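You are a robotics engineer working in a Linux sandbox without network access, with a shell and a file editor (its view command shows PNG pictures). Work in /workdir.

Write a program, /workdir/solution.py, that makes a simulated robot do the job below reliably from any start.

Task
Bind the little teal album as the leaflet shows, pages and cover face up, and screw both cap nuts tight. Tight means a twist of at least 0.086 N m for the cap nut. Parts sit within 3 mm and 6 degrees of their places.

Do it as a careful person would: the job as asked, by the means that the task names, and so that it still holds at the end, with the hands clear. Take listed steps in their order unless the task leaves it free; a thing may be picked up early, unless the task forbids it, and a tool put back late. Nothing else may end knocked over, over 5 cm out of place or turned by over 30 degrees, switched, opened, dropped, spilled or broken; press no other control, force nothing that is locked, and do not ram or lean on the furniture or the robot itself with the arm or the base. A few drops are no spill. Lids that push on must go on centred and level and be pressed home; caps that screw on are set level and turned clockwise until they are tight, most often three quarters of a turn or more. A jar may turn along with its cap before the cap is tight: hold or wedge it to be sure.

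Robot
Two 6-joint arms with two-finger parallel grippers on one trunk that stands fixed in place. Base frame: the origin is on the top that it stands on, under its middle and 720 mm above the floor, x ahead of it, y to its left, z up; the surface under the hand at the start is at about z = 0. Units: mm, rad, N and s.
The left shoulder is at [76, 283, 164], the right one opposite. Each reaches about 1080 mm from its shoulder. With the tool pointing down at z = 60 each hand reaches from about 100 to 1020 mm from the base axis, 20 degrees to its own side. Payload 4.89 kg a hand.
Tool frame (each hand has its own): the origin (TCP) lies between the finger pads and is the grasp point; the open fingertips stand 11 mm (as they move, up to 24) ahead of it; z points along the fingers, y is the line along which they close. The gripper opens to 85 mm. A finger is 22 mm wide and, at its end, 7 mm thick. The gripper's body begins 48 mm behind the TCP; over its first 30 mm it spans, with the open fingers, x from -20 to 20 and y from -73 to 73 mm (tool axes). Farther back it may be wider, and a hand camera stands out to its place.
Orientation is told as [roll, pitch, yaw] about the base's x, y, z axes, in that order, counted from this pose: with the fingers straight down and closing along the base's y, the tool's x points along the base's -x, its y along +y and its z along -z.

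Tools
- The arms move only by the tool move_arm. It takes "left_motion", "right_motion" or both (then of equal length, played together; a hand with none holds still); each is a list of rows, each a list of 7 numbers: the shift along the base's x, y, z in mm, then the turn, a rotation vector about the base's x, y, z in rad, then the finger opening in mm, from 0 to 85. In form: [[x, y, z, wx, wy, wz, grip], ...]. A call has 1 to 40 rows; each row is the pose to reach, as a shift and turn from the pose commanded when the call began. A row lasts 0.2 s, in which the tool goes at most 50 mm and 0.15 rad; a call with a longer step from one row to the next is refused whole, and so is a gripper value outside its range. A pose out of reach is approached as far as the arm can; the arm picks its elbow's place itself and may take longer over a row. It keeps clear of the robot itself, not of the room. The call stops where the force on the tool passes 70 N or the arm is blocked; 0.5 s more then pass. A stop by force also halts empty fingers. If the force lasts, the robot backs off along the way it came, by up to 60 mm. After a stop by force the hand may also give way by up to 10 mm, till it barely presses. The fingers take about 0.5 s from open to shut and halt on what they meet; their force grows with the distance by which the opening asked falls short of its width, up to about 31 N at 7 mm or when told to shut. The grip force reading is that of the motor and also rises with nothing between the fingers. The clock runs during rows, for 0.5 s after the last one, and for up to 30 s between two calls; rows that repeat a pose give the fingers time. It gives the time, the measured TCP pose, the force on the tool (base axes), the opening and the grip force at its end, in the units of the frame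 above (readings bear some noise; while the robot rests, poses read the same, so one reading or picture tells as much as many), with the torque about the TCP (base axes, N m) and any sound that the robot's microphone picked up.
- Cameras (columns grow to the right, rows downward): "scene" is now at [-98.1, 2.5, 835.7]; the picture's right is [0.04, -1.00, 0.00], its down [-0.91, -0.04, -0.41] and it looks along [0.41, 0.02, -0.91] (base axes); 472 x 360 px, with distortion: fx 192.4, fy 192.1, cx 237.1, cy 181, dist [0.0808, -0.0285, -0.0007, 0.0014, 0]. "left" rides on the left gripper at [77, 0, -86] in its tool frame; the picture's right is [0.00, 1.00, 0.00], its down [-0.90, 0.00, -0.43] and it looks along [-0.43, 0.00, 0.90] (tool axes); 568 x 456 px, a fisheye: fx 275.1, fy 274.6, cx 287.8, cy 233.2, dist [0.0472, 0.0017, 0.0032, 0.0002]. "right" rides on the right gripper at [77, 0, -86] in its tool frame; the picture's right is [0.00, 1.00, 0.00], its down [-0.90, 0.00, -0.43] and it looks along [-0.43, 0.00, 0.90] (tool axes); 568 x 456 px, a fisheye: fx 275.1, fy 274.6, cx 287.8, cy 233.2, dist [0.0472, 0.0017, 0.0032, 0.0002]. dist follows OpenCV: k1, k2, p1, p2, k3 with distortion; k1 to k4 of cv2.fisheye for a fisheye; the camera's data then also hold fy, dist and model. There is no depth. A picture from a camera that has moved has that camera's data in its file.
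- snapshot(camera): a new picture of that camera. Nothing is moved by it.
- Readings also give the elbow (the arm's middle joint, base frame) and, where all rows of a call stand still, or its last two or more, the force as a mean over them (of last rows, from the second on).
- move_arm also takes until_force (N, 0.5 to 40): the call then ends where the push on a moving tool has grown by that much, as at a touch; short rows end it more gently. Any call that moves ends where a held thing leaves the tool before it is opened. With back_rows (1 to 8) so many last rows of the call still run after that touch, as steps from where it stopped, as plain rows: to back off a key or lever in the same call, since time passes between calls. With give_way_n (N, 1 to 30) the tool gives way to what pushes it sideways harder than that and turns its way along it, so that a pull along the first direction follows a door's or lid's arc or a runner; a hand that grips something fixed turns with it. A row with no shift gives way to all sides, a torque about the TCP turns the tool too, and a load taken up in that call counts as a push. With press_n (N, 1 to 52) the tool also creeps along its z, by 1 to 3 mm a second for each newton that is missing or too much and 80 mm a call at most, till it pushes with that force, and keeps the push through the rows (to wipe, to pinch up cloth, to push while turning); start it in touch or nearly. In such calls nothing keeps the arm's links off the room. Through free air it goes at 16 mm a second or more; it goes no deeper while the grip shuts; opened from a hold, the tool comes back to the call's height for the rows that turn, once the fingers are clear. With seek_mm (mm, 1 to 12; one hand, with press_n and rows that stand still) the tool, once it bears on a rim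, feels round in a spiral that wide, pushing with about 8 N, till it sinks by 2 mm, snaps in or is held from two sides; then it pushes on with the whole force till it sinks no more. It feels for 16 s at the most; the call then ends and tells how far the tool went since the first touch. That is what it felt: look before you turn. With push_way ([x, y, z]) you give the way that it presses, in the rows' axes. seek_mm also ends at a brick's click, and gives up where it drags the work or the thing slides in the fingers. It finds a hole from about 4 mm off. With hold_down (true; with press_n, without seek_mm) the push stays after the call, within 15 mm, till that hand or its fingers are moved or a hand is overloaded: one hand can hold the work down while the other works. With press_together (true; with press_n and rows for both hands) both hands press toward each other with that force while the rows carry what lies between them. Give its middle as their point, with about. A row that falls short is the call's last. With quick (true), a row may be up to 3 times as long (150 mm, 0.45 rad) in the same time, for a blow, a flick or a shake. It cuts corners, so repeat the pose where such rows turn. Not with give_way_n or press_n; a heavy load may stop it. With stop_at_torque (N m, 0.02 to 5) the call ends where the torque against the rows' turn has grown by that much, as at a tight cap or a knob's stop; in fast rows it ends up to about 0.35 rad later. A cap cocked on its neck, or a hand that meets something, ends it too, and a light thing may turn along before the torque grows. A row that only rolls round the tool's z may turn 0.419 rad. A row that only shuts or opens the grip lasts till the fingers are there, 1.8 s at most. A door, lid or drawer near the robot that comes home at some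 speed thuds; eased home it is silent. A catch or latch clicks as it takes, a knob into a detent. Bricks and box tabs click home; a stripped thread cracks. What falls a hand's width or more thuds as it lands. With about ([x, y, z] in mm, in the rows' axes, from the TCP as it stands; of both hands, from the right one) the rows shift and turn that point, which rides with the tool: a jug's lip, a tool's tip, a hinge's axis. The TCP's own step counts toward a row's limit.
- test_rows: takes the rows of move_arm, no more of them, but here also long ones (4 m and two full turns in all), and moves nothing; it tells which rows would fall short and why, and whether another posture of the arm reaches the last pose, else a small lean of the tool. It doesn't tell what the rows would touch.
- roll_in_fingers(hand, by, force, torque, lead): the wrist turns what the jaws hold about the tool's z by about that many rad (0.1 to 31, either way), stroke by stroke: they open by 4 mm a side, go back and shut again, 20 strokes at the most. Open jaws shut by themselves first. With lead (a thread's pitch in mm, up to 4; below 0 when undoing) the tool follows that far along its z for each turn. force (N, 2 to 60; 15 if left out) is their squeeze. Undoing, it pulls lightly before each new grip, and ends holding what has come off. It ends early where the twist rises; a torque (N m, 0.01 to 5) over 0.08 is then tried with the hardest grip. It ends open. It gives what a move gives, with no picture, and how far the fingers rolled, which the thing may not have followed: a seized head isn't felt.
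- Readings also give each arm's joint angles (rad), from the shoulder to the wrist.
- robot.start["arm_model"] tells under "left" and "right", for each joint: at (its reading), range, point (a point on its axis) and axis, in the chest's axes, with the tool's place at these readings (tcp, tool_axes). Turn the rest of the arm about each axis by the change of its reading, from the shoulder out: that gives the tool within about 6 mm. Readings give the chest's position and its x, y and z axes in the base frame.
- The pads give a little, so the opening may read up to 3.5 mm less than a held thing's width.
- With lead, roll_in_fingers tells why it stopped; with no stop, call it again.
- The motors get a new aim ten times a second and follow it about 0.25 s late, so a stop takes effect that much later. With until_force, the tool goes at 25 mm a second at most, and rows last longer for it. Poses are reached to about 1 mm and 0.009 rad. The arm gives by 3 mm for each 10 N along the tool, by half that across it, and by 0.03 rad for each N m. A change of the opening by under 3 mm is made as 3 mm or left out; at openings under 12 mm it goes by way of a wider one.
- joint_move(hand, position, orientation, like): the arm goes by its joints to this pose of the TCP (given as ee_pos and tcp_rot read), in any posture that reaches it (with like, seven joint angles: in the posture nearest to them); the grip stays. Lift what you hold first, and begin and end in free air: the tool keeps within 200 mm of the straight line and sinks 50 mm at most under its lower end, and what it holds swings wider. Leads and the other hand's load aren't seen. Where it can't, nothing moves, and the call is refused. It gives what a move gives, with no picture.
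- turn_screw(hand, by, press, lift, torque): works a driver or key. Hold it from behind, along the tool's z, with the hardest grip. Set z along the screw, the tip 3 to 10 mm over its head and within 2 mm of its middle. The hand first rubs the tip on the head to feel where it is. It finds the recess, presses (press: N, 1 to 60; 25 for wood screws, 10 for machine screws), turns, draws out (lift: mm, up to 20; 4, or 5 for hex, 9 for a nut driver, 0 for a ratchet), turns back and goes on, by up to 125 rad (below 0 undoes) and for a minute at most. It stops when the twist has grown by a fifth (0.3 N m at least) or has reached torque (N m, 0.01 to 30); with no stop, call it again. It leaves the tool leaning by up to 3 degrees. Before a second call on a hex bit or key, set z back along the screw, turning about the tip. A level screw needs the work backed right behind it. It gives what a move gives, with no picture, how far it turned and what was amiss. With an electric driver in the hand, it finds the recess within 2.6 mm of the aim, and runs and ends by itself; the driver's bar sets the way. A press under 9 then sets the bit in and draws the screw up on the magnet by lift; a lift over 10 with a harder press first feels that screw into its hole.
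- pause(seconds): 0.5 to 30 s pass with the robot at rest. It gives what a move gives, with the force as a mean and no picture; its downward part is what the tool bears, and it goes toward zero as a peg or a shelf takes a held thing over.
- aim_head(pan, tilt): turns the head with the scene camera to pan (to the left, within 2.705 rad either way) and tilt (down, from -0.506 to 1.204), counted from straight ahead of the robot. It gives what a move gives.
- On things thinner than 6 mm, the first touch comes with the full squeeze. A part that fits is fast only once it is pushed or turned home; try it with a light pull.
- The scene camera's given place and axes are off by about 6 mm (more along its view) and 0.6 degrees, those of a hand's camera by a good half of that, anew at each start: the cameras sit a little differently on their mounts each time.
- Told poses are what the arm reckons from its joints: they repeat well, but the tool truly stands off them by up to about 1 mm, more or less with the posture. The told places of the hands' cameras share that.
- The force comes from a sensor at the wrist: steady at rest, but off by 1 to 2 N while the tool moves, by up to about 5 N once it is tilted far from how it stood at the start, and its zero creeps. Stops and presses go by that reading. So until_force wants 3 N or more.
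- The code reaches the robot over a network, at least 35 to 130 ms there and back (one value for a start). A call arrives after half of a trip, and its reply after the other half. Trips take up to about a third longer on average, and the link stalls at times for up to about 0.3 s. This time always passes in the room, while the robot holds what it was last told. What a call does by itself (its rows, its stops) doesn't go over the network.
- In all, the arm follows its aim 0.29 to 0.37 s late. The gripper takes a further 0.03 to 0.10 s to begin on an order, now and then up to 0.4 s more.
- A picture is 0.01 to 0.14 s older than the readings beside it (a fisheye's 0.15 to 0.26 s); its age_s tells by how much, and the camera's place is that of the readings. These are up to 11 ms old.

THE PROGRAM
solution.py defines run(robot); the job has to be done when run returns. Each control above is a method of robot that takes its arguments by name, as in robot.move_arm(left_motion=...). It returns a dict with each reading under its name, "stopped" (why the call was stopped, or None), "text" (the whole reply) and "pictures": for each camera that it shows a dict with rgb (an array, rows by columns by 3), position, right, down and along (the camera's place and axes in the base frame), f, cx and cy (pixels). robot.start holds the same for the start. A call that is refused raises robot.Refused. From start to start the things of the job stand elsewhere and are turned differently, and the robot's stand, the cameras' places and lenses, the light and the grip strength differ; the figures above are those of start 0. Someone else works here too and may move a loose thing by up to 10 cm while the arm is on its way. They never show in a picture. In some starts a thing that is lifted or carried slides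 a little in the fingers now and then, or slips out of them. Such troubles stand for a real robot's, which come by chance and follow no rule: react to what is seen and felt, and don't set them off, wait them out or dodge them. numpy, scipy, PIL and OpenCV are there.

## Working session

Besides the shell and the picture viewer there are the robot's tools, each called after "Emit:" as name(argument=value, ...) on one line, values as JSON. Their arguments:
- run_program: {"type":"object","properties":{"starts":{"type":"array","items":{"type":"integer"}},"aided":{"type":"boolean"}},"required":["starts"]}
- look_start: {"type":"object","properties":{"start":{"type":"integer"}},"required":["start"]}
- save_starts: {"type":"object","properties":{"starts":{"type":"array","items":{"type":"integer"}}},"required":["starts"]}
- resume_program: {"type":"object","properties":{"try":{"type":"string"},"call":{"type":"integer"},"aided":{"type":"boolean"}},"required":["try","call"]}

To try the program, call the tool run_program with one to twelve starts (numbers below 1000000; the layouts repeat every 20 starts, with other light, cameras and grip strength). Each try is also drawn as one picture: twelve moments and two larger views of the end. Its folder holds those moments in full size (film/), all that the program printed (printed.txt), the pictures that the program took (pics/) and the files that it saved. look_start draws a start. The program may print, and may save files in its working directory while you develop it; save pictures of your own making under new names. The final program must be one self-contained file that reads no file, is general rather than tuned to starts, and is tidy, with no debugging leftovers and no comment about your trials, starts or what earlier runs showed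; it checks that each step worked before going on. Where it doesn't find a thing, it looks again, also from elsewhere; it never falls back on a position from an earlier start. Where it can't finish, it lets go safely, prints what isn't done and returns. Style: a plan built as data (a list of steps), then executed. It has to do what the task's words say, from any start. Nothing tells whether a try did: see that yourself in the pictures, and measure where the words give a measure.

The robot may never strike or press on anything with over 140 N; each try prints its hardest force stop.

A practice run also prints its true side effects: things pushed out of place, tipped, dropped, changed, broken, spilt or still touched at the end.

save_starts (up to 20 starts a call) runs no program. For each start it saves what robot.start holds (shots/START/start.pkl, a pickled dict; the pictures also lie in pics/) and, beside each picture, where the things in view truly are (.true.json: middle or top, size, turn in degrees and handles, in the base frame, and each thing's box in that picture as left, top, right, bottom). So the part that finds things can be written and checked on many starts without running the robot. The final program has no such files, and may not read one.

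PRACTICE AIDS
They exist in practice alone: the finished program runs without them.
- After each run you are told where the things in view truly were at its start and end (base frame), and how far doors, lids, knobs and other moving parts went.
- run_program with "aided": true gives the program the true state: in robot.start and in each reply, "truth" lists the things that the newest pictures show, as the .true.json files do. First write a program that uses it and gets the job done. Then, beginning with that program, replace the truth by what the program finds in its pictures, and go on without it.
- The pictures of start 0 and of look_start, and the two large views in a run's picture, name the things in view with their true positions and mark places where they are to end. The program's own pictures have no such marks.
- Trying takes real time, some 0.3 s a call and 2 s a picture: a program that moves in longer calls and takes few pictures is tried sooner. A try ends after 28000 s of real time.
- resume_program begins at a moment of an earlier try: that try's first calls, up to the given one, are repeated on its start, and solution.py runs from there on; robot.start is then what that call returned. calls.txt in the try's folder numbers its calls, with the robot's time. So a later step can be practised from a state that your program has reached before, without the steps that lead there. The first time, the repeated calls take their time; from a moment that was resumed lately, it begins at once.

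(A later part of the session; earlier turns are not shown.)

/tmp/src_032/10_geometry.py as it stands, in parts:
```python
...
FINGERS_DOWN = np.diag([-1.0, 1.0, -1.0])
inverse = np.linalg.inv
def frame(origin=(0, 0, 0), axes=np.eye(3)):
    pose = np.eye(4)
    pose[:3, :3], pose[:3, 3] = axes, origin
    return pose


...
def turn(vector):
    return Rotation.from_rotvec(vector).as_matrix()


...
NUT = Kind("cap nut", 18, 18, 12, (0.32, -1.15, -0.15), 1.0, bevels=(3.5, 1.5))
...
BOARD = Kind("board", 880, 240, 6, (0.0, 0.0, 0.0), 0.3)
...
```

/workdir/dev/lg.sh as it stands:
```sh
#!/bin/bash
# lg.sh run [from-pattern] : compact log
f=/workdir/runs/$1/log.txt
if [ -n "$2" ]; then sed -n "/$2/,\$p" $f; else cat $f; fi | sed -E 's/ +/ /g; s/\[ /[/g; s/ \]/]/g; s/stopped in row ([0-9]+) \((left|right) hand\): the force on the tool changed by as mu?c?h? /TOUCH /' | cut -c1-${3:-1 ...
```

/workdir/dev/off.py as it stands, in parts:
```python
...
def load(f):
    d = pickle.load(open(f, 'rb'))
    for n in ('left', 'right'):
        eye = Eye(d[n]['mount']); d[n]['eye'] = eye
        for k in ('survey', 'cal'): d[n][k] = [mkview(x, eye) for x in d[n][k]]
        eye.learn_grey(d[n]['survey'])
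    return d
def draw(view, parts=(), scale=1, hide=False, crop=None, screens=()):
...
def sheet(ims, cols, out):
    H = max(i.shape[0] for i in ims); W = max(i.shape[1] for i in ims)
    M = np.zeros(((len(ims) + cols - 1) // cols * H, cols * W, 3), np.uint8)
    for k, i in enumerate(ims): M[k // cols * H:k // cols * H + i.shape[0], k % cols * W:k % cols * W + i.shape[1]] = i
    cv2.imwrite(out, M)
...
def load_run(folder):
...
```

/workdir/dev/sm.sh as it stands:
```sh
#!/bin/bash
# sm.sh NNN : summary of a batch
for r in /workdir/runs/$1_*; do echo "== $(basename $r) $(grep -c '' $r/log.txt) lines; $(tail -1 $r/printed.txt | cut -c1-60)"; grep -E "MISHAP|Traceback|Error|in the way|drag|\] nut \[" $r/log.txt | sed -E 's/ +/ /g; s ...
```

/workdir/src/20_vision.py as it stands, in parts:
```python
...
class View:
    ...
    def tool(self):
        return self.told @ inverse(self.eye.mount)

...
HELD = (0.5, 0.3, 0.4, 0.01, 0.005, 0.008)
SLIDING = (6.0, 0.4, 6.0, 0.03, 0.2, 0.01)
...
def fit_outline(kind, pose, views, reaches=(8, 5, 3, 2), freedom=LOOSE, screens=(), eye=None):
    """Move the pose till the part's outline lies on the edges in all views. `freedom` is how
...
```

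```bash
cd /workdir; dev/sm.sh 036; grep -H "PUSHED" runs/036_*/log.txt | cut -c1-150; dev/lg.sh 036_start42 "screw the first" 230 | head -90
```

```text
== 036_start20 174 lines; The album is bound.
[82] nut [269.76 25.25 36.74]  0.72 over its seat 0.74
[93] nut [270.23 -54.04 36.04]  0.69 over its seat 0.04
== 036_start40 172 lines; 
[82] nut [269.55 24.8 36.57]  0.83 over its seat 0.37
[85] MISHAP the cap nut has moved
[90] MISHAP the cap nut had to be stood level first
== 036_start41 175 lines; The album is bound.
[78] nut [319.59 -25.02 36.56]  0.72 over its seat 0.36
[79] MISHAP the cap nut is no longer where it was
[91] nut [ 319.65 -105.02 36.45]  0.82 over its seat 0.25
== 036_start42 358 lines; Stopped: the right hand was stopped: stopped in row 6 (right
[95] nut [319.83 -25.2 37.09]  0.81 over its seat 0.79
[120] MISHAP the cap nut does not go over the post
[123] MISHAP the right hand was stopped: fell short
[124] MISHAP the right hand was stopped: fell short
[125] MISHAP the right hand was stopped: fell short
[126] MISHAP the right hand was stopped: fell short
[129] MISHAP the right hand was stopped: fell short
[130] MISHAP the right hand was stopped: fell short
[131] MISHAP the right hand  row 6 (right hand): the force on the tool passed its limit at 79 N (the readings are from after the s
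[132] MISHAP the right hand  row 6 (right hand): the force on the tool passed its limit at 70 N (the readings are from after the s
[133] MISHAP the right hand  row 6 (right hand): the force on the tool passed its limit at 70 N (the readings are from after the s
[134] MISHAP the right hand  row 6 (right hand): the force on the tool passed its limit at 70 N (the readings are from after the s
[135] MISHAP the right hand  row 6 (right hand): the force on the tool passed its limit at 70 N (the readings are from after the s
[138] MISHAP the right hand  row 18 (right hand): the force on the tool passed its limit at 70 N (the readings are from after the 
[141] MISHAP the right hand was stopped: fell short
[142] MISHAP the right hand was stopped: fell short
[143] MISHAP the right hand  row 6 (right hand): the force on the tool passed its limit at 80 N (the readings are from after the s
[146] MISHAP the right hand  row 18 (right hand): the force on the tool passed its limit at 70 N (the readings are from after the 
[147] MISHAP the right hand was stopped: fell short
[148] MISHAP the right hand was stopped: fell short
[149] MISHAP the right hand was stopped: fell short
[150] MISHAP the right hand was stopped: fell short
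[151] MISHAP the right hand  row 6 (right hand): the force on the tool passed its limit at 79 N (the readings are from after the s
[152] MISHAP the right hand  row 6 (right hand): the force on the tool passed its limit at 70 N (the readings are from after the s
[153] MISHAP the right hand was stopped: fell short
[153] MISHAP the right hand was stopped: fell short
[154] MISHAP the right hand was stopped: fell short
[155] MISHAP the right hand was stopped: fell short
[156] MISHAP the right hand  row 6 (right hand): the force on the tool passed its limit at 78 N (the readings are from after the s
[157] MISHAP the right hand was stopped: fell short
[158] MISHAP the right hand was stopped: fell short
[159] MISHAP the right hand  row 6 (right hand): the force on the tool passed its limit at 81 N (the readings are from after the s
[160] MISHAP the right hand was stopped: fell short
[161] MISHAP the right hand was stopped: fell short
[164] MISHAP the right hand  row 18 (right hand): the force on the tool passed its limit at 70 N (the readings are from after the 
[165] MISHAP the right hand was stopped: fell short
[166] MISHAP the right hand was stopped: fell short
== 036_start43 216 lines; The album is bound.
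[82] MISHAP the right hand  row 7 (right hand): the held thing left the tool
[85] nut [321.63 -23.02 42.85]  0.0 over its seat 6.75
[87] nut [ 319.7 -105.11 46.94]  0.0 over its seat 10.84
[103] nut [319.56 -25.77 38.59]  0.71 over its seat 2.49
[103] MISHAP the cap nut does not come tight
[106] nut [319.73 -24.82 37.43]  0.77 over its seat 1.33
[117] nut [ 320.21 -105.06 37.41]  0.73 over its seat 1.31
== 036_start44 175 lines; The album is bound.
[86] nut [319.53 -25.38 36.32]  0.76 over its seat 0.72
[97] nut [ 320.21 -104.63 36.09]  0.63 over its seat 0.49
== 036_start46 193 lines; The album is bound.
[96] nut [321.55 -23.96 37.47]  0.77 over its seat 0.77
[107] nut [ 319.8 -104.48 36.86]  0.79 over its seat 0.65
== 036_start49 169 lines; The album is bound.
[79] nut [319.52 75.26 37.05]  0.77 over its seat 0.55
[90] nut [320.09 -4.24 36.59]  0.78 over its seat 0.09
== 036_start50 161 lines; 
[19] MISHAP the right hand  row 24 (right hand): the held thing left the tool
[77] nut [319.09 -24.6 37.58]  0.76 over its seat 1.38
[81] MISHAP the cap nut had to be stood level first
== 036_start53 169 lines; 
[27] MISHAP the spacer strip has moved
[52] MISHAP the spacer strip sits askew in the fingers
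== 036_start54 202 lines; The album is bound.
[73] MISHAP the cap nut had to be stood level first
[88] nut [318.67 -24.63 36.82]  0.85 over its seat 0.42
[92] MISHAP the cap nut had to be stood level first
[104] nut [ 318.64 -105.17 37.31]  0.74 over its seat 0.9
== 036_start7 239 lines; The album is bound.
[18] MISHAP the yellow page has moved
[86] MISHAP the board does not stay put
[115] nut [320.53 -24.98 37.03]  0.81 over its seat 0.93
[119] MISHAP the cap nut had to be stood level first
[141] nut [ 320.42 -104.56 36.38]  0.74 over its seat 0.28
runs/036_start43/log.txt:[24] PUSHED [ 315.8  -267.34   29.4 ] hd -179.60 lean [-1.  -0.7] [7.8, -15.9, 29.8]
runs/036_start44/log.txt:[28] PUSHED [255.03 194.77  29.6 ] hd 162.41 lean [ 0.6 -0.3] [3.9, 9.8, 31.8]
[83] ===== screw the first cap nut tight
 <cp 7 t=363.1>
[85] inspect cap nut [236. 8.15 18.3] hd -0.06 lean [0. -0.] 0.94
[85] grasp [236. 8.15 33.36] hd -135.00 lean [0. -0.] open 26.0 grounded False cost 0.0
[86] last look [235.84 8.23 18.6] hd -0.06 lean [0. -0.] 1.0
[86] feel None [235.91 8.16 37.5] hd -135.19 lean [-0.2 0.] [-0.2, 0.2, 0.3]
[86] feel None [235.71 8.26 33.2] hd -135.19 lean [-0.2 0.] [0.5, 0.0, 0.4]
[86] gripped opening 17.9 force 19.1 [0.7, 0.3, 0.2] short -0.16
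[87] in hand [0.37 0.08 -14.74] hd -0.00 lean [0.1 -0.1] 0.98 was [0.24 0. -14.8] hd -0.00 lean [0.1 -0.1] opening 17.9
[88] in hand [0.37 -0.02 -14.74] hd -0.00 lean [0.1 -0.1] 0.86 was [0.37 0.08 -14.74] hd -0.00 lean [0.1 -0.1] opening 17.9
[89] board watch ['left'] [-1.11 0.18 0.] hd 0.08 lean [-0. 0.] 0.93 1.0 [1. 1. 1. nan]
[90] post [-0.06 -0.3 0.] 1.0
[91] in hand [0.38 -0.04 -14.73] hd -0.00 lean [0.1 -0.1] 0.81 was [0.37 -0.02 -14.74] hd -0.00 lean [0.1 -0.1] opening 17.9
[91] line up [-0.6 -0.09 -0.03] nudge [0. 0. 0.]
[92] in hand [0.3 -0.03 -14.76] hd -0.00 lean [0.1 -0.1] 0.83 was [0.38 -0.04 -14.73] hd -0.00 lean [0.1 -0.1] opening 17.9
[92] line up [0.46 -0.07 0.09] nudge [-0.36 -0.05 0.]
[92] feel TOUCH [319.31 -24.84 56.3] hd -140.12 lean [0. -0.2] [0.7, 0.3, 0.9]
[93] in hand [0.28 -0. -14.77] hd -0.00 lean [0.1 -0.1] 0.79 was [0.3 -0.03 -14.76] hd -0.00 lean [0.1 -0.1] opening 17.9
[93] nut bottom over tip -3.674639424889584 [-0.32 0.14]
[93] roll 13.998 6 0.1376 [319.71 -24.64 55.] hd 137.77 lean [-0. -0.4] 
[93] roll 13.998 6 0.1376 [319.81 -25.54 53.9] hd 138.12 lean [0. 0.9] 
[93] roll 9.721 6 0.1376 the twist at the wrist rose to the torque asked for [319.81 -25.24 51.8] hd -117.89 lean [0.3 -0.6] 
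[93] roll 0.017 2 0.1376 the twist at the wrist rose to the torque asked for [320.61 -24.84 52.2] hd -144.48 lean [-0.1 0.1] 
[95] nut [319.83 -25.2 37.09] hd -0.00 lean [0. -0.] 0.81 over its seat 0.79
[95] ===== screw the second cap nut tight
 <cp 8 t=643.5>
[97] inspect cap nut [240.99 -100.85 18.3] hd -0.06 lean [-0. -0.] 0.98
[97] grasp [240.99 -100.85 33.36] hd -150.00 lean [0. -0.] open 26.0 grounded False cost 0.01
[98] last look [241. -100.94 18.16] hd -0.06 lean [-0. -0.] 0.98
[98] feel None [241.21 -100.64 37.2] hd -149.92 lean [0.1 0.1] [0.1, 0.3, 0.1]
[98] feel None [241.61 -100.54 33.9] hd -149.92 lean [0.1 0.1] [-0.1, 0.0, -0.1]
[98] gripped opening 17.7 force 19.3 [0.2, 0.0, -0.3] short 0.53
[99] in hand [-2.26 0.1 -12.15] hd 0.00 lean [-0.2 -0.] 0.79 was [-0.69 0. -15.6] hd -0.00 lean [-0.2 -0.] opening 17.7
[100] in hand [-2.59 0.09 -12.32] hd 0.00 lean [-0.2 -0.] 0.88 was [-2.26 0.1 -12.15] hd 0.00 lean [-0.2 -0.] opening 17.7
[101] board watch ['left'] [0.14 -0.18 0.] hd -0.00 lean [0. 0.] 0.93 0.88 [1. 0.94 0.71 nan]
[102] post [0.37 -0.5 0.] 1.0
[103] in hand [-2.63 0.06 -12.35] hd 0.00 lean [-0.2 -0.] 0.79 was [-2.59 0.09 -12.32] hd 0.00 lean [-0.2 -0.] opening 17.7
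[103] line up [0.06 -0.08 -0.79] nudge [0. 0. 0.]
[103] feel TOUCH [322.61 -103.64 60.6] hd -148.83 lean [0.1 -0.1] [0.3, 0.1, 0.4]
[104] in hand [-2.66 0.04 -12.37] hd 0.00 lean [-0.2 -0.] 0.83 was [-2.63 0.06 -12.35] hd 0.00 lean [-0.2 -0.] opening 17.7
[104] nut bottom over tip 2.6209251703745764 [-0.02 0.12]
[105] in hand [-2.69 0.01 -12.4] hd 0.00 lean [-0.2 -0.] 0.81 was [-2.66 0.04 -12.37] hd 0.00 lean [-0.2 -0.] opening 17.7
[105] line up [0.11 0.01 -0.51] nudge [0. 0. 0.]
[105] feel TOUCH [322.71 -103.54 60.5] hd -148.83 lean [0.1 -0.1] [0.4, 0.3, 0.4]
[106] in hand [-2.72 -0.01 -12.42] hd 0.00 lean [-0.2 -0.] 0.88 was [-2.69 0.01 -12.4] hd 0.00 lean [-0.2 -0.] opening 17.7
[106] nut bottom over tip 2.3856183087924023 [-0.04 -0.04]
[107] in hand [-2.71 0.01 -12.43] hd 0.00 lean [-0.2 -0.] 0.86 was [-2.72 -0.01 -12.42] hd 0.00 lean [-0.2 -0.] opening 17.7
[107] line up [-0.41 0.22 -0.47] nudge [0. 0. 0.]
[107] feel TOUCH [324.41 -103.84 60.3] hd -148.32 lean [-0.4 -0.1] [0.1, 0.1, 0.7]
[108] in hand [-2.75 -0.01 -12.46] hd 0.00 lean [-0.2 -0.] 0.9 was [-2.71 0.01 -12.43] hd 0.00 lean [-0.2 -0.] opening 17.7
[108] nut bottom over tip 2.4194491452261246 [1.67 -0.18]
[109] in hand [-2.77 0.04 -12.48] hd 0.00 lean [-0.2 -0.] 0.95 was [-2.75 -0.01 -12.46] hd 0.00 lean [-0.2 -0.] opening 17.7
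[109] line up [0.45 0.7 0.17] nudge [0. 0. 0.]
[110] in hand [-2.78 0.03 -12.5] hd 0.00 lean [-0.2 -0.] 0.95 was [-2.77 0.04 -12.48] hd 0.00 lean [-0.2 -0.] opening 17.7
[110] line up [0.17 -0.6 -0.41] nudge [0.27 0.42 0.]
[111] in hand [-2.75 -0. -12.49] hd 0.00 lean [-0.2 -0.] 0.93 was [-2.78 0.03 -12.5] hd 0.00 lean [-0.2 -0.] opening 17.7
[111] line up [-0.04 0.48 0.36] nudge [0.37 0.06 0.]
[111] feel TOUCH [321.41 -104.24 56.6] hd -148.77 lean [0.1 -0.2] [-0.3, 0.0, 0.4]
[112] in hand [-2.64 0.09 -12.46] hd 0.00 lean [-0.2 -0.] 0.79 was [-2.75 -0. -12.49] hd 0.00 lean [-0.2 -0.] opening 17.7
[112] nut bottom over tip -1.130273432470318 [-1.33 -0.66]
[113] in hand [-2.64 0.07 -12.46] hd 0.00 lean [-0.2 -0.] 0.83 was [-2.64 0.09 -12.46] hd 0.00 lean [-0.2 -0.] opening 17.7
[113] line up [-0.55 -0.27 0.4] nudge [0. 0. 0.]
[114] in hand [-2.6 0.09 -12.46] hd 0.00 lean [-0.2 -0.] 0.83 was [-2.64 0.07 -12.46] hd 0.00 lean [-0.2 -0.] opening 17.7
[114] line up [0.41 0.34 0.34] nudge [-0.33 -0.16 0.]
[115] in hand [-2.62 0.07 -12.48] hd 0.00 lean [-0.2 -0.] 0.83 was [-2.6 0.09 -12.46] hd 0.00 lean [-0.2 -0.] opening 17.7
[115] line up [-0.09 -0.59 0.06] nudge [-0.08 0.05 0.]
[116] in hand [-2.62 0.01 -12.48] hd 0.00 lean [-0.2 -0.] 0.81 was [-2.62 0.07 -12.48] hd 0.00 lean [-0.2 -0.] opening 17.7
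[116] line up [-0.28 0.79 0.05] nudge [-0.13 -0.31 0.]
[117] in hand [-2.64 0.05 -12.5] hd 0.00 lean [-0.2 -0.] 0.95 was [-2.62 0.01 -12.48] hd 0.00 lean [-0.2 -0.] opening 17.7
[117] line up [0.18 0.02 -0.42] nudge [-0.3 0.17 0.]
[117] feel TOUCH [322.31 -102.94 59.2] hd -148.77 lean [0.2 0.1] [-0.2, -0.8, 0.2]
[118] in hand [-2.66 0.07 -12.52] hd 0.00 lean [-0.2 -0.] 0.9 was [-2.64 0.05 -12.5] hd 0.00 lean [-0.2 -0.] opening 17.7
[118] nut bottom over tip 1.4927279869356482 [-0.03 0.97]
[119] in hand [-2.71 0. -12.55] hd 0.00 lean [-0.2 -0.] 0.86 was [-2.66 0.07 -12.52] hd 0.00 lean [-0.2 -0.] opening 17.7
[119] line up [-0.26 0.36 -0.13] nudge [0. 0. 0.]
[119] feel TOUCH [322.81 -105.14 59.1] hd -148.20 lean [-0.2 -0.4] [-0.2, -0.3, 0.1]
[120] in hand [-2.65 0.02 -12.52] hd 0.00 lean [-0.2 -0.] 0.83 was [-2.71 0. -12.55] hd 0.00 lean [-0.2 -0.] opening 17.7
[120] nut bottom over tip 1.3059066546955336 [0.01 -1.23]
[120] MISHAP the cap nut does not go over the post
 <cp 9 t=777.7>
[121] board watch ['left'] [-3.03 -0.06 0.] hd 0.03 lean [0. 0.] 0.93 0.86 [1. 0.94 0.64 nan]
[123] board watch ['left', 'right'] [-0.11 -0.17 0.] hd 0.00 lean [-0. 0.] 0.86 0.83 [0.85 0.89 0.79 0.64]
[123] lay down cap nut [429.61 -465. 18.31] hd -90.12 lean [0. 0.] on edge False
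[123] MISHAP the right hand was stopped: fell short
 <cp 10 t=789.9>
[124] board watch ['left'] [3.11 -0.27 0.] hd -0.05 lean [0. 0.] 0.86 0.93 [1. 1. 0.79 nan]
[124] MISHAP the right hand was stopped: fell short
 <cp 11 t=795.0>
[125] board watch ['left'] [-0.04 -0.14 0.] hd -0.02 lean [0. 0.] 0.86 0.88 [1. 1. 0.64 nan]
[125] lay down cap nut [429.61 -465. 18.31] hd -90.12 lean [0. 0.] on edge False
```

View /workdir/runs/036_start42/film.png

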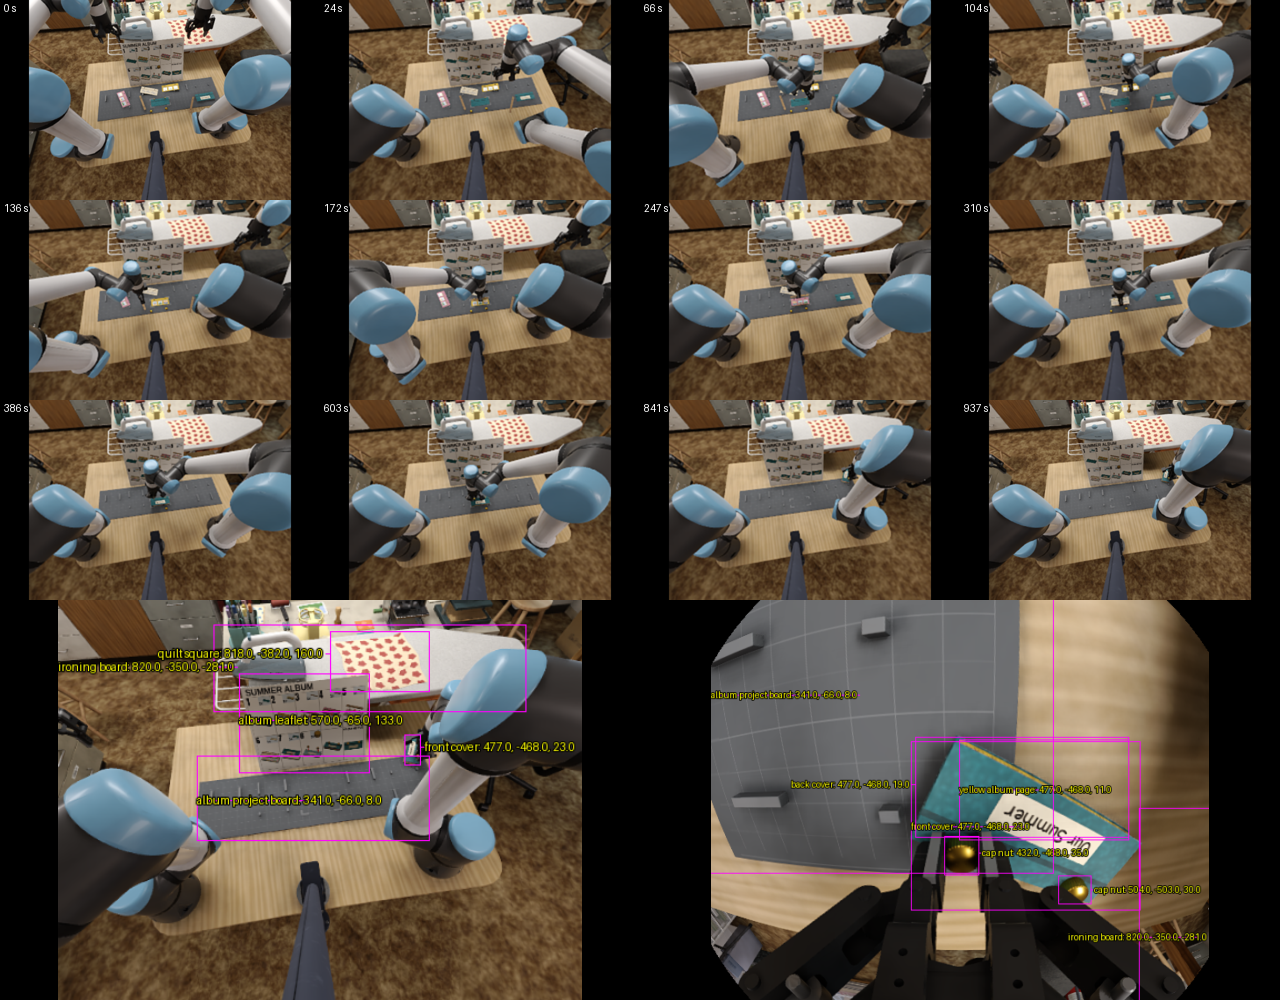

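```bash
cd /workdir && for s in 40 50 53; do ls runs/036_start$s; tail -2 runs/036_start$s/log.txt | cut -c1-150; tail -1 runs/036_start$s/calls.txt; done 2>&1 | head -40; for r in runs/036_*; do echo "$(basename $r): $(grep 'board watch' $r/log.txt | sed -E "s/.*watch \[(.*)\] \[ *(\S+) +(\S+) .*hd (\S+) lean \[[^]]*\] (\S+) (\S+).*/\1(\2,\3)/; s/'//g; s/left/L/; s/right/R/" | head -22 | tr '\n' ' ')"; done; ls -la --time-style=full-iso runs/036_*/log.txt | cut -c30-
```

```text
log.txt
pics
printed.txt
solution.py
states.pkl
[91] lay down cap nut [ 379.96 -194.84   18.2 ] hd 0.04 lean [0. 0.] on edge False
[91] feel stopped in row 9 (right hand): the force on the tool changed by as muc [ 381.36 -194.77   34.8 ] hd -179.77 lean [ 0.1 -0.2] [0.3, 0.0, 0.4]
tail: cannot open 'runs/036_start40/calls.txt' for reading: No such file or directory
log.txt
pics
printed.txt
solution.py
states.pkl
[85] feel None [ 247.83 -186.32   33.5 ] hd -149.98 lean [-0.1 -0.2] [-0.3, 0.2, -0.2]
[85] gripped opening 17.9 force 19.6 [-0.3, -0.2, -0.6] short -0.06
tail: cannot open 'runs/036_start50/calls.txt' for reading: No such file or directory
log.txt
pics
printed.txt
solution.py
states.pkl
[91] roll 9.879 6 0.1376 the twist at the wrist rose to the torque asked for [319.79 -25.11  52.1 ] hd -123.51 lean [-0.5  0.1] 
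[91] roll 0.017 2 0.1376 the twist at the wrist rose to the torque asked for [319.99 -25.01  51.9 ] hd -147.00 lean [0.  0.2] 
tail: cannot open 'runs/036_start53/calls.txt' for reading: No such file or directory
036_start20: L(0.3,0.61) L(0.39,0.53) R(-0.17,-0.37) R(-0.09,-0.2) R(-0.18,-0.73) L(0.3,1.3) L(0.11,0.42) L(0.22,0.95) 
036_start40: L(0.41,0.11) L(0.59,0.03) R(0.16,0.35) R(0.24,0.12) R(0.13,0.11) L(0.63,-0.33) L(0.42,-0.35) L(0.51,-0.44) L(0.48,-0.5) 
036_start41: L(0.13,0.06) L(0.22,0.32) R(-0.36,-0.39) R(-0.24,-0.41) R(-0.27,-0.41) L(0.28,-0.09) L(0.49,-0.05) L(0.56,-0.18) L(0.55,-0.13) 
036_start42: L(0.15,-0.51) R(-0.3,-0.06) R(-0.24,-0.28) L(-2.19,-0.63) L, R(-0.36,0.34) L(2.94,-0.46) L, R(0.27,0.02) L(-1.18,-0.2) L(0.11,-0.72) L(-3.06,-0.43) L, R(0.05,-0.19) L(0.,-0.24) L(-1.11,0.18) L(0.14,-0.18) L(-3.03,-0.06) L, R(-0.11,-0.17) L(3.11,-0.27) L(-0.04,-0.14) L(2.98,-0.48) L(3.12,-0.2) L, R(-0.07,0.24) L(0.94,-0.67) 
036_start43: L(-0.06,0.6) L(-0.09,0.56) R(-0.5,0.41) R(-0.6,0.56) R(-0.46,0.19) L(-1.8,0.23) L, R(-0.89,0.15) L(0.05,0.) L(0.01,0.04) L(0.03,0.07) L(-0.03,0.14) L(0.,0.12) 
036_start44: L(1.56,0.07) L, R(0.28,-0.33) L(-0.01,0.24) R(-0.22,0.12) R(-0.35,0.21) L(-1.,-0.46) R(0.28,-0.35) L(-0.09,-0.06) L(-1.62,-0.07) L, R(-0.11,0.39) L(1.27,-0.32) L(0.88,0.12) 
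036_start46: L(0.01,-0.2) R(-0.04,0.38) R(0.03,0.58) L(-2.65,-0.12) L, R(0.16,-0.19) L(2.07,-0.09) L, R(-0.25,0.08) L(-1.42,-0.24) R(0.09,-0.06) L(1.02,-0.32) R(0.2,-0.39) L(1.04,0.17) 
036_start49: L(0.36,0.46) R(-0.26,-0.16) R(-0.29,-0.17) L(0.28,0.2) R(-0.11,-0.07) L(0.12,0.19) L(-0.04,0.14) L(0.01,0.15) 
036_start50: L(0.1,0.05) L(0.07,0.04) R(0.28,0.06) L(0.12,0.37) R(-0.04,0.23) L(0.09,0.32) L(-0.01,0.64) L(-0.6,0.41) 
036_start53: L(-0.37,-0.22) R(-0.18,0.12) L(-0.25,0.01) R(-0.05,-0.08) R(-0.21,0.11) R(-0.28,0.16) R(-0.21,-0.28) L(-0.27,-0.01) L(-0.14,-0.09) 
036_start54: L(-0.03,-0.35) R(-0.57,0.08) R(-0.57,0.09) L(0.54,-0.11) L(0.54,-0.04) L(0.5,-0.04) L(0.53,-0.08) L(0.59,0.) L(0.51,-0.22) L(0.44,-0.27) 
036_start7: L(-2.39,0.27) L, R(-0.01,-0.2) L(-1.36,-0.11) R(-0.23,0.28) R(-0.14,0.49) L(1.6,0.04) L, R(-0.02,0.1) L(-0.48,0.03) R(-0.26,0.1) L(-2.85,-0.69) L, R(-0.34,-0.09) L(-1.92,-0.09) L, R(-0.02,0.09) L(-2.62,-0.15) L, R(-0.18,-0.02) L(-0.16,-0.19) L(2.66,0.04) L, R(0.08,-0.01) L(-0.08,-0.23) L(-0.11,-0.13) L(2.72,-0.5) L, R(0.11,-0.01) 
9 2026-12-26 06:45:23.480082061 +0000 runs/036_start20/log.txt
1 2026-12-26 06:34:12.460049982 +0000 runs/036_start40/log.txt
3 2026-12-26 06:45:52.708083459 +0000 runs/036_start41/log.txt
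1 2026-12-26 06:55:10.432110121 +0000 runs/036_start42/log.txt
2 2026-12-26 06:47:22.892087770 +0000 runs/036_start43/log.txt
6 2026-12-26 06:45:20.268081908 +0000 runs/036_start44/log.txt
4 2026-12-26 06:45:49.220083292 +0000 runs/036_start46/log.txt
3 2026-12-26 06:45:49.964083327 +0000 runs/036_start49/log.txt
4 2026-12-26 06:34:34.044051014 +0000 runs/036_start50/log.txt
3 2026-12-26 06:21:03.896012284 +0000 runs/036_start53/log.txt
6 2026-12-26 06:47:05.308086929 +0000 runs/036_start54/log.txt
2 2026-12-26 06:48:41.620091534 +0000 runs/036_start7/log.txt
```

```bash
cd /workdir && cat > dev/t13.py <<'E'
from off import *
ims=[]
for r in ('036_start7','036_start42','036_start46'):
    V,_=load_run('/workdir/runs/'+r); S=pickle.loads(pickle.load(open('/workdir/runs/'+r+'/states.pkl','rb'))[0])
    for v in V[:2]:
        ims.append(draw(v,[(BOARD,S['board'])],1))
sheet(ims,2,'/workdir/m.png')
E
cd dev && python3 t13.py
```

```text
(no output)
```

View /workdir/m.png

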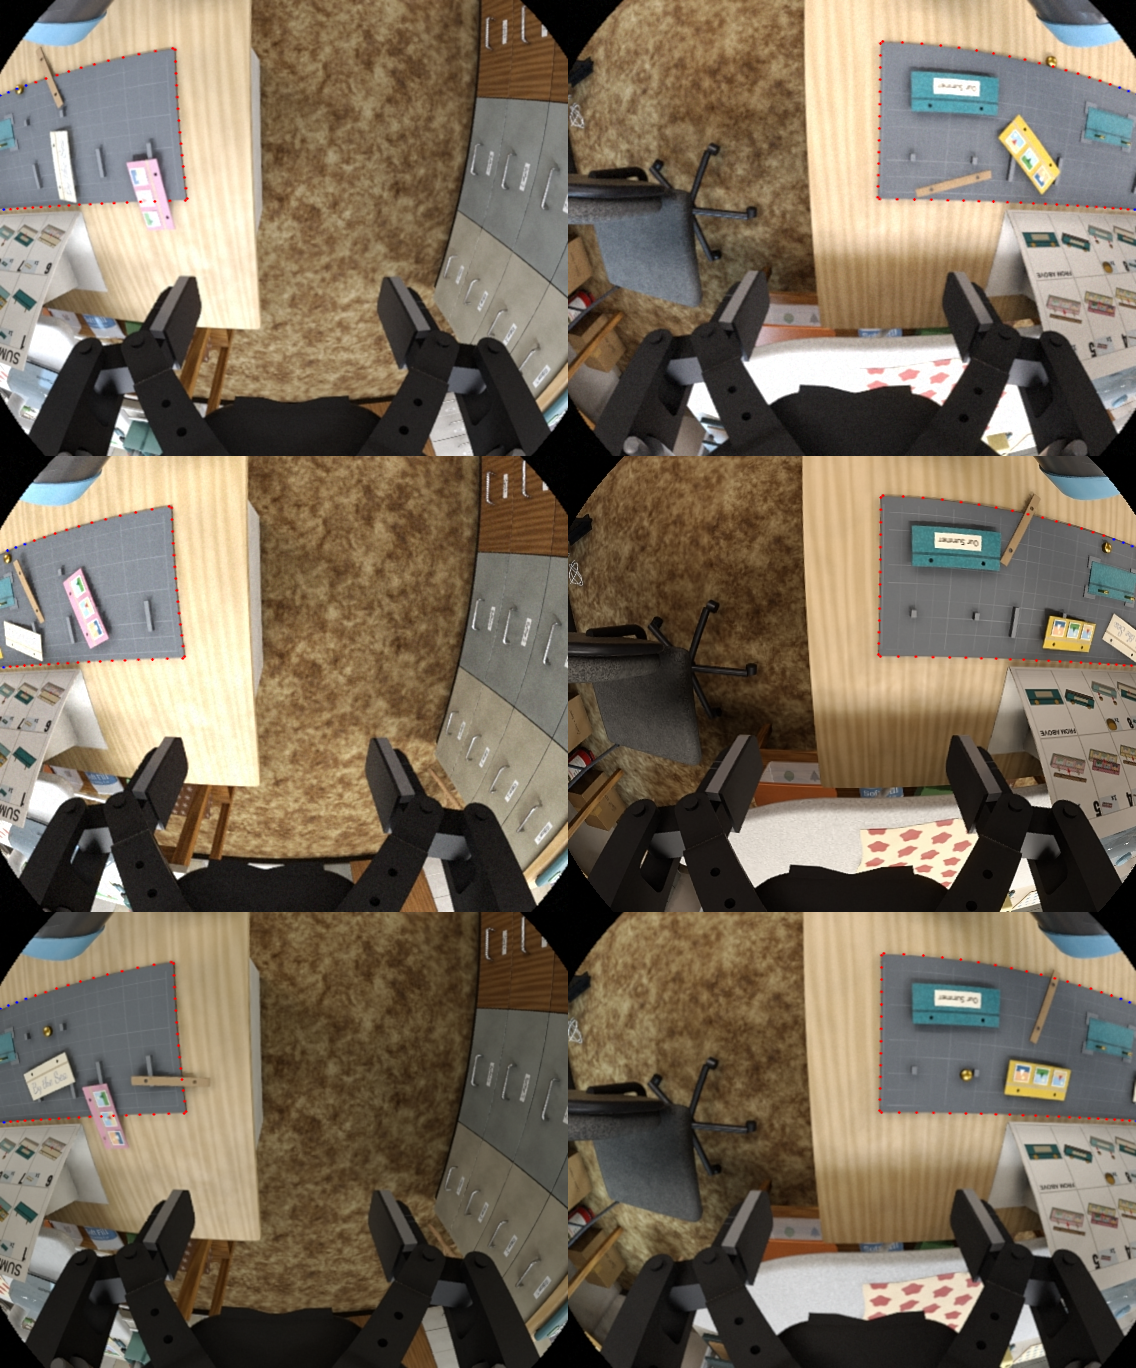

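```bash
cd /workdir && cat > dev/t14.py <<'E'
from off import *
import re
out=[]
for r in sorted(glob.glob('/workdir/runs/03[26]_*')+glob.glob('/workdir/runs/028_*')):
    try: V,_=load_run(r)
    except Exception: continue
    L=open(r+'/log.txt').read().split('\n')
    for i,l in enumerate(L):
        m=re.match(r'\[(\d+)\] in hand \[(.*?)\] hd (\S+) lean \[(.*?)\] (\S+) was \[(.*?)\] hd (\S+) lean \[(.*?)\] opening (\S+)',l)
        if m and 'gripped' in L[i-1] and 16.5<float(m[9])<19:
            v=V[int(m[1])-1]; was=frame(np.array(m[6].split(),float),turn(np.radians([*map(float,m[8].split()),0])))
            T=v.tool@frame(axes=FINGERS_DOWN); e=T@was
            a=fit_outline(NUT,e,[v],(2.5,2),HELD); b=fit_outline(NUT,e,[v],(9,6,4,3,2,2),SLIDING)
            d=lambda f:(inverse(T)@f.pose)[:3,3]-was[:3,3]
            out.append((np.linalg.norm(d(b)),f'{r[-11:]} {m[1]} steady {d(a)} {a.support:.2f} free {d(b)} {b.support:.2f}'))
print(len(out), np.percentile([o[0] for o in out],[50,75,90]))
for o in sorted(out)[-12:]: print(o[1])
E
cd dev && python3 t14.py
```

```text
68 [1.19 1.66 2.51]
032_start12 80 steady [-0.71 -0.04 -0.34] 0.79 free [ 0.43 -0.06 -2.19] 0.81
/032_start8 80 steady [0.37 0.13 0.14] 0.79 free [ 1.7   0.1  -1.47] 0.79
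036_start44 75 steady [-0.12  0.19 -0.08] 0.93 free [ 1.16  0.16 -1.94] 0.95
036_start42 99 steady [-0.02  0.09 -0.02] 0.62 free [-0.72  0.05  2.28] 0.67
032_start19 85 steady [ 0.02 -0.03 -0.01] 0.88 free [ 1.46  0.02 -2.01] 0.81
/036_start7 126 steady [0.08 0.24 0.01] 0.79 free [ 1.47  0.28 -2.09] 0.81
036_start43 110 steady [0.24 0.11 0.07] 0.83 free [ 1.69  0.15 -2.12] 0.83
032_start35 90 steady [-0.18  0.16 -0.08] 0.60 free [-1.1  -0.2   2.49] 0.71
032_start30 77 steady [0.32 0.04 0.11] 0.71 free [ 1.95  0.12 -2.07] 0.74
032_start17 79 steady [ 0.32 -0.05  0.12] 0.64 free [ 2.35 -0.06 -2.15] 0.69
036_start54 92 steady [-0.19 -0.39 -0.12] 0.60 free [ 1.7  -0.41 -2.8 ] 0.52
028_start14 78 steady [-0.25 -0.33 -0.12] 0.64 free [ 2.55  0.17 -3.14] 0.55
```

```bash
cd /workdir/dev && sed -i 's/(9,6,4,3,2,2),SLIDING)/(9,6,4,3,2,2),(0.3,0.4,6,1,1,1))/; s/out.append((np.linalg.norm(d(b)),/A.append((*d(a),a.support,b.support)); out.append((np.linalg.norm(d(b)),/; s/^out=\[\]/out=[]; A=[]/' t14.py && echo "A=np.array(A); print(np.percentile(A,[0,5,50,95,100],axis=0)); print(np.sort(A[:,4]-A[:,3])[-8:])" >> t14.py && python3 t14.py
```

```text
68 [0.35 0.55 0.89]
028_start13 93 steady [0.27 0.02 0.13] 0.81 free [-0.1   0.02  0.72] 0.81
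028_start14 78 steady [-0.25 -0.33 -0.12] 0.64 free [ 0.   -0.37 -0.68] 0.62
032_start25 86 steady [ 0.43 -0.07  0.19] 0.95 free [ 0.02 -0.1   0.82] 0.95
032_start17 79 steady [ 0.32 -0.05  0.12] 0.64 free [ 0.03 -0.06  0.87] 0.60
/032_start7 78 steady [-0.37  0.26 -0.17] 0.95 free [ 0.    0.29 -0.84] 0.95
/032_start7 88 steady [-0.35  0.06 -0.18] 0.64 free [ 0.13  0.13 -0.89] 0.62
032_start35 90 steady [-0.18  0.16 -0.08] 0.60 free [-0.01 -0.19  0.92] 0.71
/032_start8 80 steady [0.37 0.13 0.14] 0.79 free [0.02 0.12 0.98] 0.79
036_start41 84 steady [-0.49 -0.12 -0.22] 0.79 free [-0.01 -0.05 -1.04] 0.74
036_start42 99 steady [-0.02  0.09 -0.02] 0.62 free [-0.01  0.04  1.27] 0.62
028_start16 77 steady [ 0.75 -0.13  0.34] 0.86 free [ 0.01 -0.14  1.45] 0.83
032_start12 80 steady [-0.71 -0.04 -0.34] 0.79 free [ 0.01 -0.05 -1.62] 0.79
[[-0.71 -0.39 -0.34  0.6   0.6 ]
 [-0.33 -0.14 -0.16  0.64  0.62]
 [ 0.01  0.07 -0.    0.88  0.88]
 [ 0.32  0.28  0.13  0.95  0.95]
 [ 0.75  0.34  0.34  0.98  0.98]]
[0.02 0.02 0.02 0.02 0.05 0.05 0.05 0.12]
```

```bash
cd /workdir && dev/lg.sh 036_start43 "screw the first" 200 | grep -v "line up\|in hand" | head -48; grep -h "over its seat" runs/03[26]_*/log.txt | awk '{print $NF}' | sort -n | tr '\n' ' '
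```

```text
[79] ===== screw the first cap nut tight
 <cp 7 t=373.8>
[81] inspect cap nut [224.5 -14.38 18.1] hd -0.01 lean [-0. -0.] 0.83
[81] grasp [224.5 -14.38 33.16] hd -135.00 lean [0. -0.] open 26.0 grounded False cost 0.0
[82] last look [225.07 -13.81 17.39] hd -0.01 lean [0. -0.] 0.79
[82] feel None [224.7 -14.34 37.5] hd -135.08 lean [-0.1 0.1] [0.3, -0.5, 0.3]
[82] feel None [224.8 -14.14 33.2] hd -135.08 lean [-0.1 0.1] [0.3, -0.2, 0.3]
[82] gripped opening 17.6 force 23.0 [0.2, 0.0, 0.2] short 0.04
[82] MISHAP the right hand was stopped: stopped in row 7 (right hand): the held thing left the tool; the commanded pose is now the measured one
 <cp 8 t=393.2>
[83] board watch ['left'] [0.01 0.04 -0.] hd -0.00 lean [-0. -0.] 0.93 0.95 [1. 1. 0.86 nan]
[85] nut [321.63 -23.02 42.85] hd 0.00 lean [0. -0.] 0.0 over its seat 6.75
[87] nut [319.7 -105.11 46.94] hd 0.00 lean [0. -0.] 0.0 over its seat 10.84
[88] found cap nut [224.31 -13.28 17.36] hd -0.00 lean [0. -0.] 0.95
[90] inspect cap nut [224.02 -13.2 18.1] hd -0.00 lean [0. 0.] 0.8
[90] grasp [224.02 -13.2 33.16] hd -135.00 lean [0. -0.] open 26.0 grounded False cost 0.0
[91] last look [224.39 -13.31 17.78] hd -0.00 lean [0. 0.] 0.95
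[91] feel None [223.7 -13.44 37.3] hd -135.02 lean [-0. 0.] [0.4, 0.2, 0.4]
[91] feel None [223.7 -13.04 33.3] hd -135.02 lean [-0. 0.] [0.5, -0.3, 0.2]
[91] gripped opening 17.9 force 21.9 [0.6, -0.4, 0.6] short 0.14
[94] board watch ['left'] [0.03 0.07 -0.] hd 0.01 lean [-0. -0.] 0.93 0.93 [1. 1. 0.79 nan]
[95] post [-0.13 -0.45 -0.] 1.0
[100] feel TOUCH [320.9 -26.24 56.4] hd -140.18 lean [0.2 -0.1] [0.8, 0.5, 0.8]
[101] nut bottom over tip -4.187822071917672 [0.48 -0.18]
[101] roll 13.998 6 0.1376 [320.3 -26.14 54.] hd 137.60 lean [0.2 0.] 
[101] roll 13.998 6 0.1376 [320.4 -25.54 51.9] hd 137.49 lean [-0.1 -0.4] 
[101] roll 9.721 6 0.1376 the twist at the wrist rose to the torque asked for [320.3 -25.34 50.5] hd -121.10 lean [-0. 0.5] 
[101] roll 0.017 2 0.1376 the twist at the wrist rose to the torque asked for [320.5 -25.14 51.2] hd -142.82 lean [0. -0.1] 
[103] nut [319.56 -25.77 38.59] hd -0.00 lean [0. -0.] 0.71 over its seat 2.49
[103] MISHAP the cap nut does not come tight
 <cp 9 t=681.9>
[104] board watch ['left'] [-0.03 0.14 -0.] hd 0.00 lean [-0. -0.] 0.93 0.95 [1. 1. 0.86 nan]
[104] roll 0.017 2 0.1376 the twist at the wrist rose to the torque asked for [320.7 -25.04 54.1] hd -144.02 lean [-0.2 -0.1] 
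[104] roll 0.017 2 0.1376 the twist at the wrist rose to the torque asked for [320.4 -25.04 54.] hd -144.19 lean [-0.2 -0.1] 
[106] nut [319.73 -24.82 37.43] hd -0.00 lean [-0. -0.] 0.77 over its seat 1.33
[106] ===== screw the second cap nut tight
 <cp 10 t=731.0>
[108] inspect cap nut [454.4 -451.03 18.1] hd -0.01 lean [-0. 0.] 0.8
[108] grasp [454.4 -451.03 33.16] hd 150.00 lean [0. -0.] open 26.0 grounded False cost 0.0
[109] last look [455.4 -451.35 16.17] hd -0.01 lean [-0. 0.] 0.76
[109] feel None [454.5 -450.94 37.4] hd 150.09 lean [-0.1 0.1] [0.4, 0.0, 0.1]
[109] feel None [454.7 -451.14 33.4] hd 150.09 lean [-0.1 -0.1] [0.2, 0.0, 0.1]
[109] gripped opening 17.6 force 25.5 [0.1, 0.0, 0.2] short 0.24
[112] board watch ['left'] [0. 0.12 -0.] hd 0.02 lean [-0. -0.] 0.93 0.95 [1. 0.94 0.93 nan]
[113] post [0.12 -0.15 -0.] 1.0
[114] feel TOUCH [320.3 -105.44 56.3] hd -148.49 lean [0.1 0.3] [0.3, -0.2, 0.7]
[115] nut bottom over tip -3.8398697699630446 [-0.14 -0.01]
[115] roll 13.998 6 0.1376 [320.1 -105.24 54.8] hd 129.18 lean [0.3 0.1] 
0.04 0.09 0.25 0.28 0.36 0.37 0.42 0.49 0.49 0.5 0.53 0.55 0.56 0.57 0.65 0.66 0.66 0.71 0.72 0.74 0.77 0.78 0.79 0.85 0.86 0.87 0.89 0.89 0.9 0.9 0.93 0.96 1.02 1.16 1.31 1.31 1.33 1.36 1.38 1.51 1.51 2.49 6.75 10.84 
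```

```bash
cd /workdir && python3 dev/pv.py 036_start43 2.2 2 102 103 105 106 140,60,430,300
```

```text
(no output)
```

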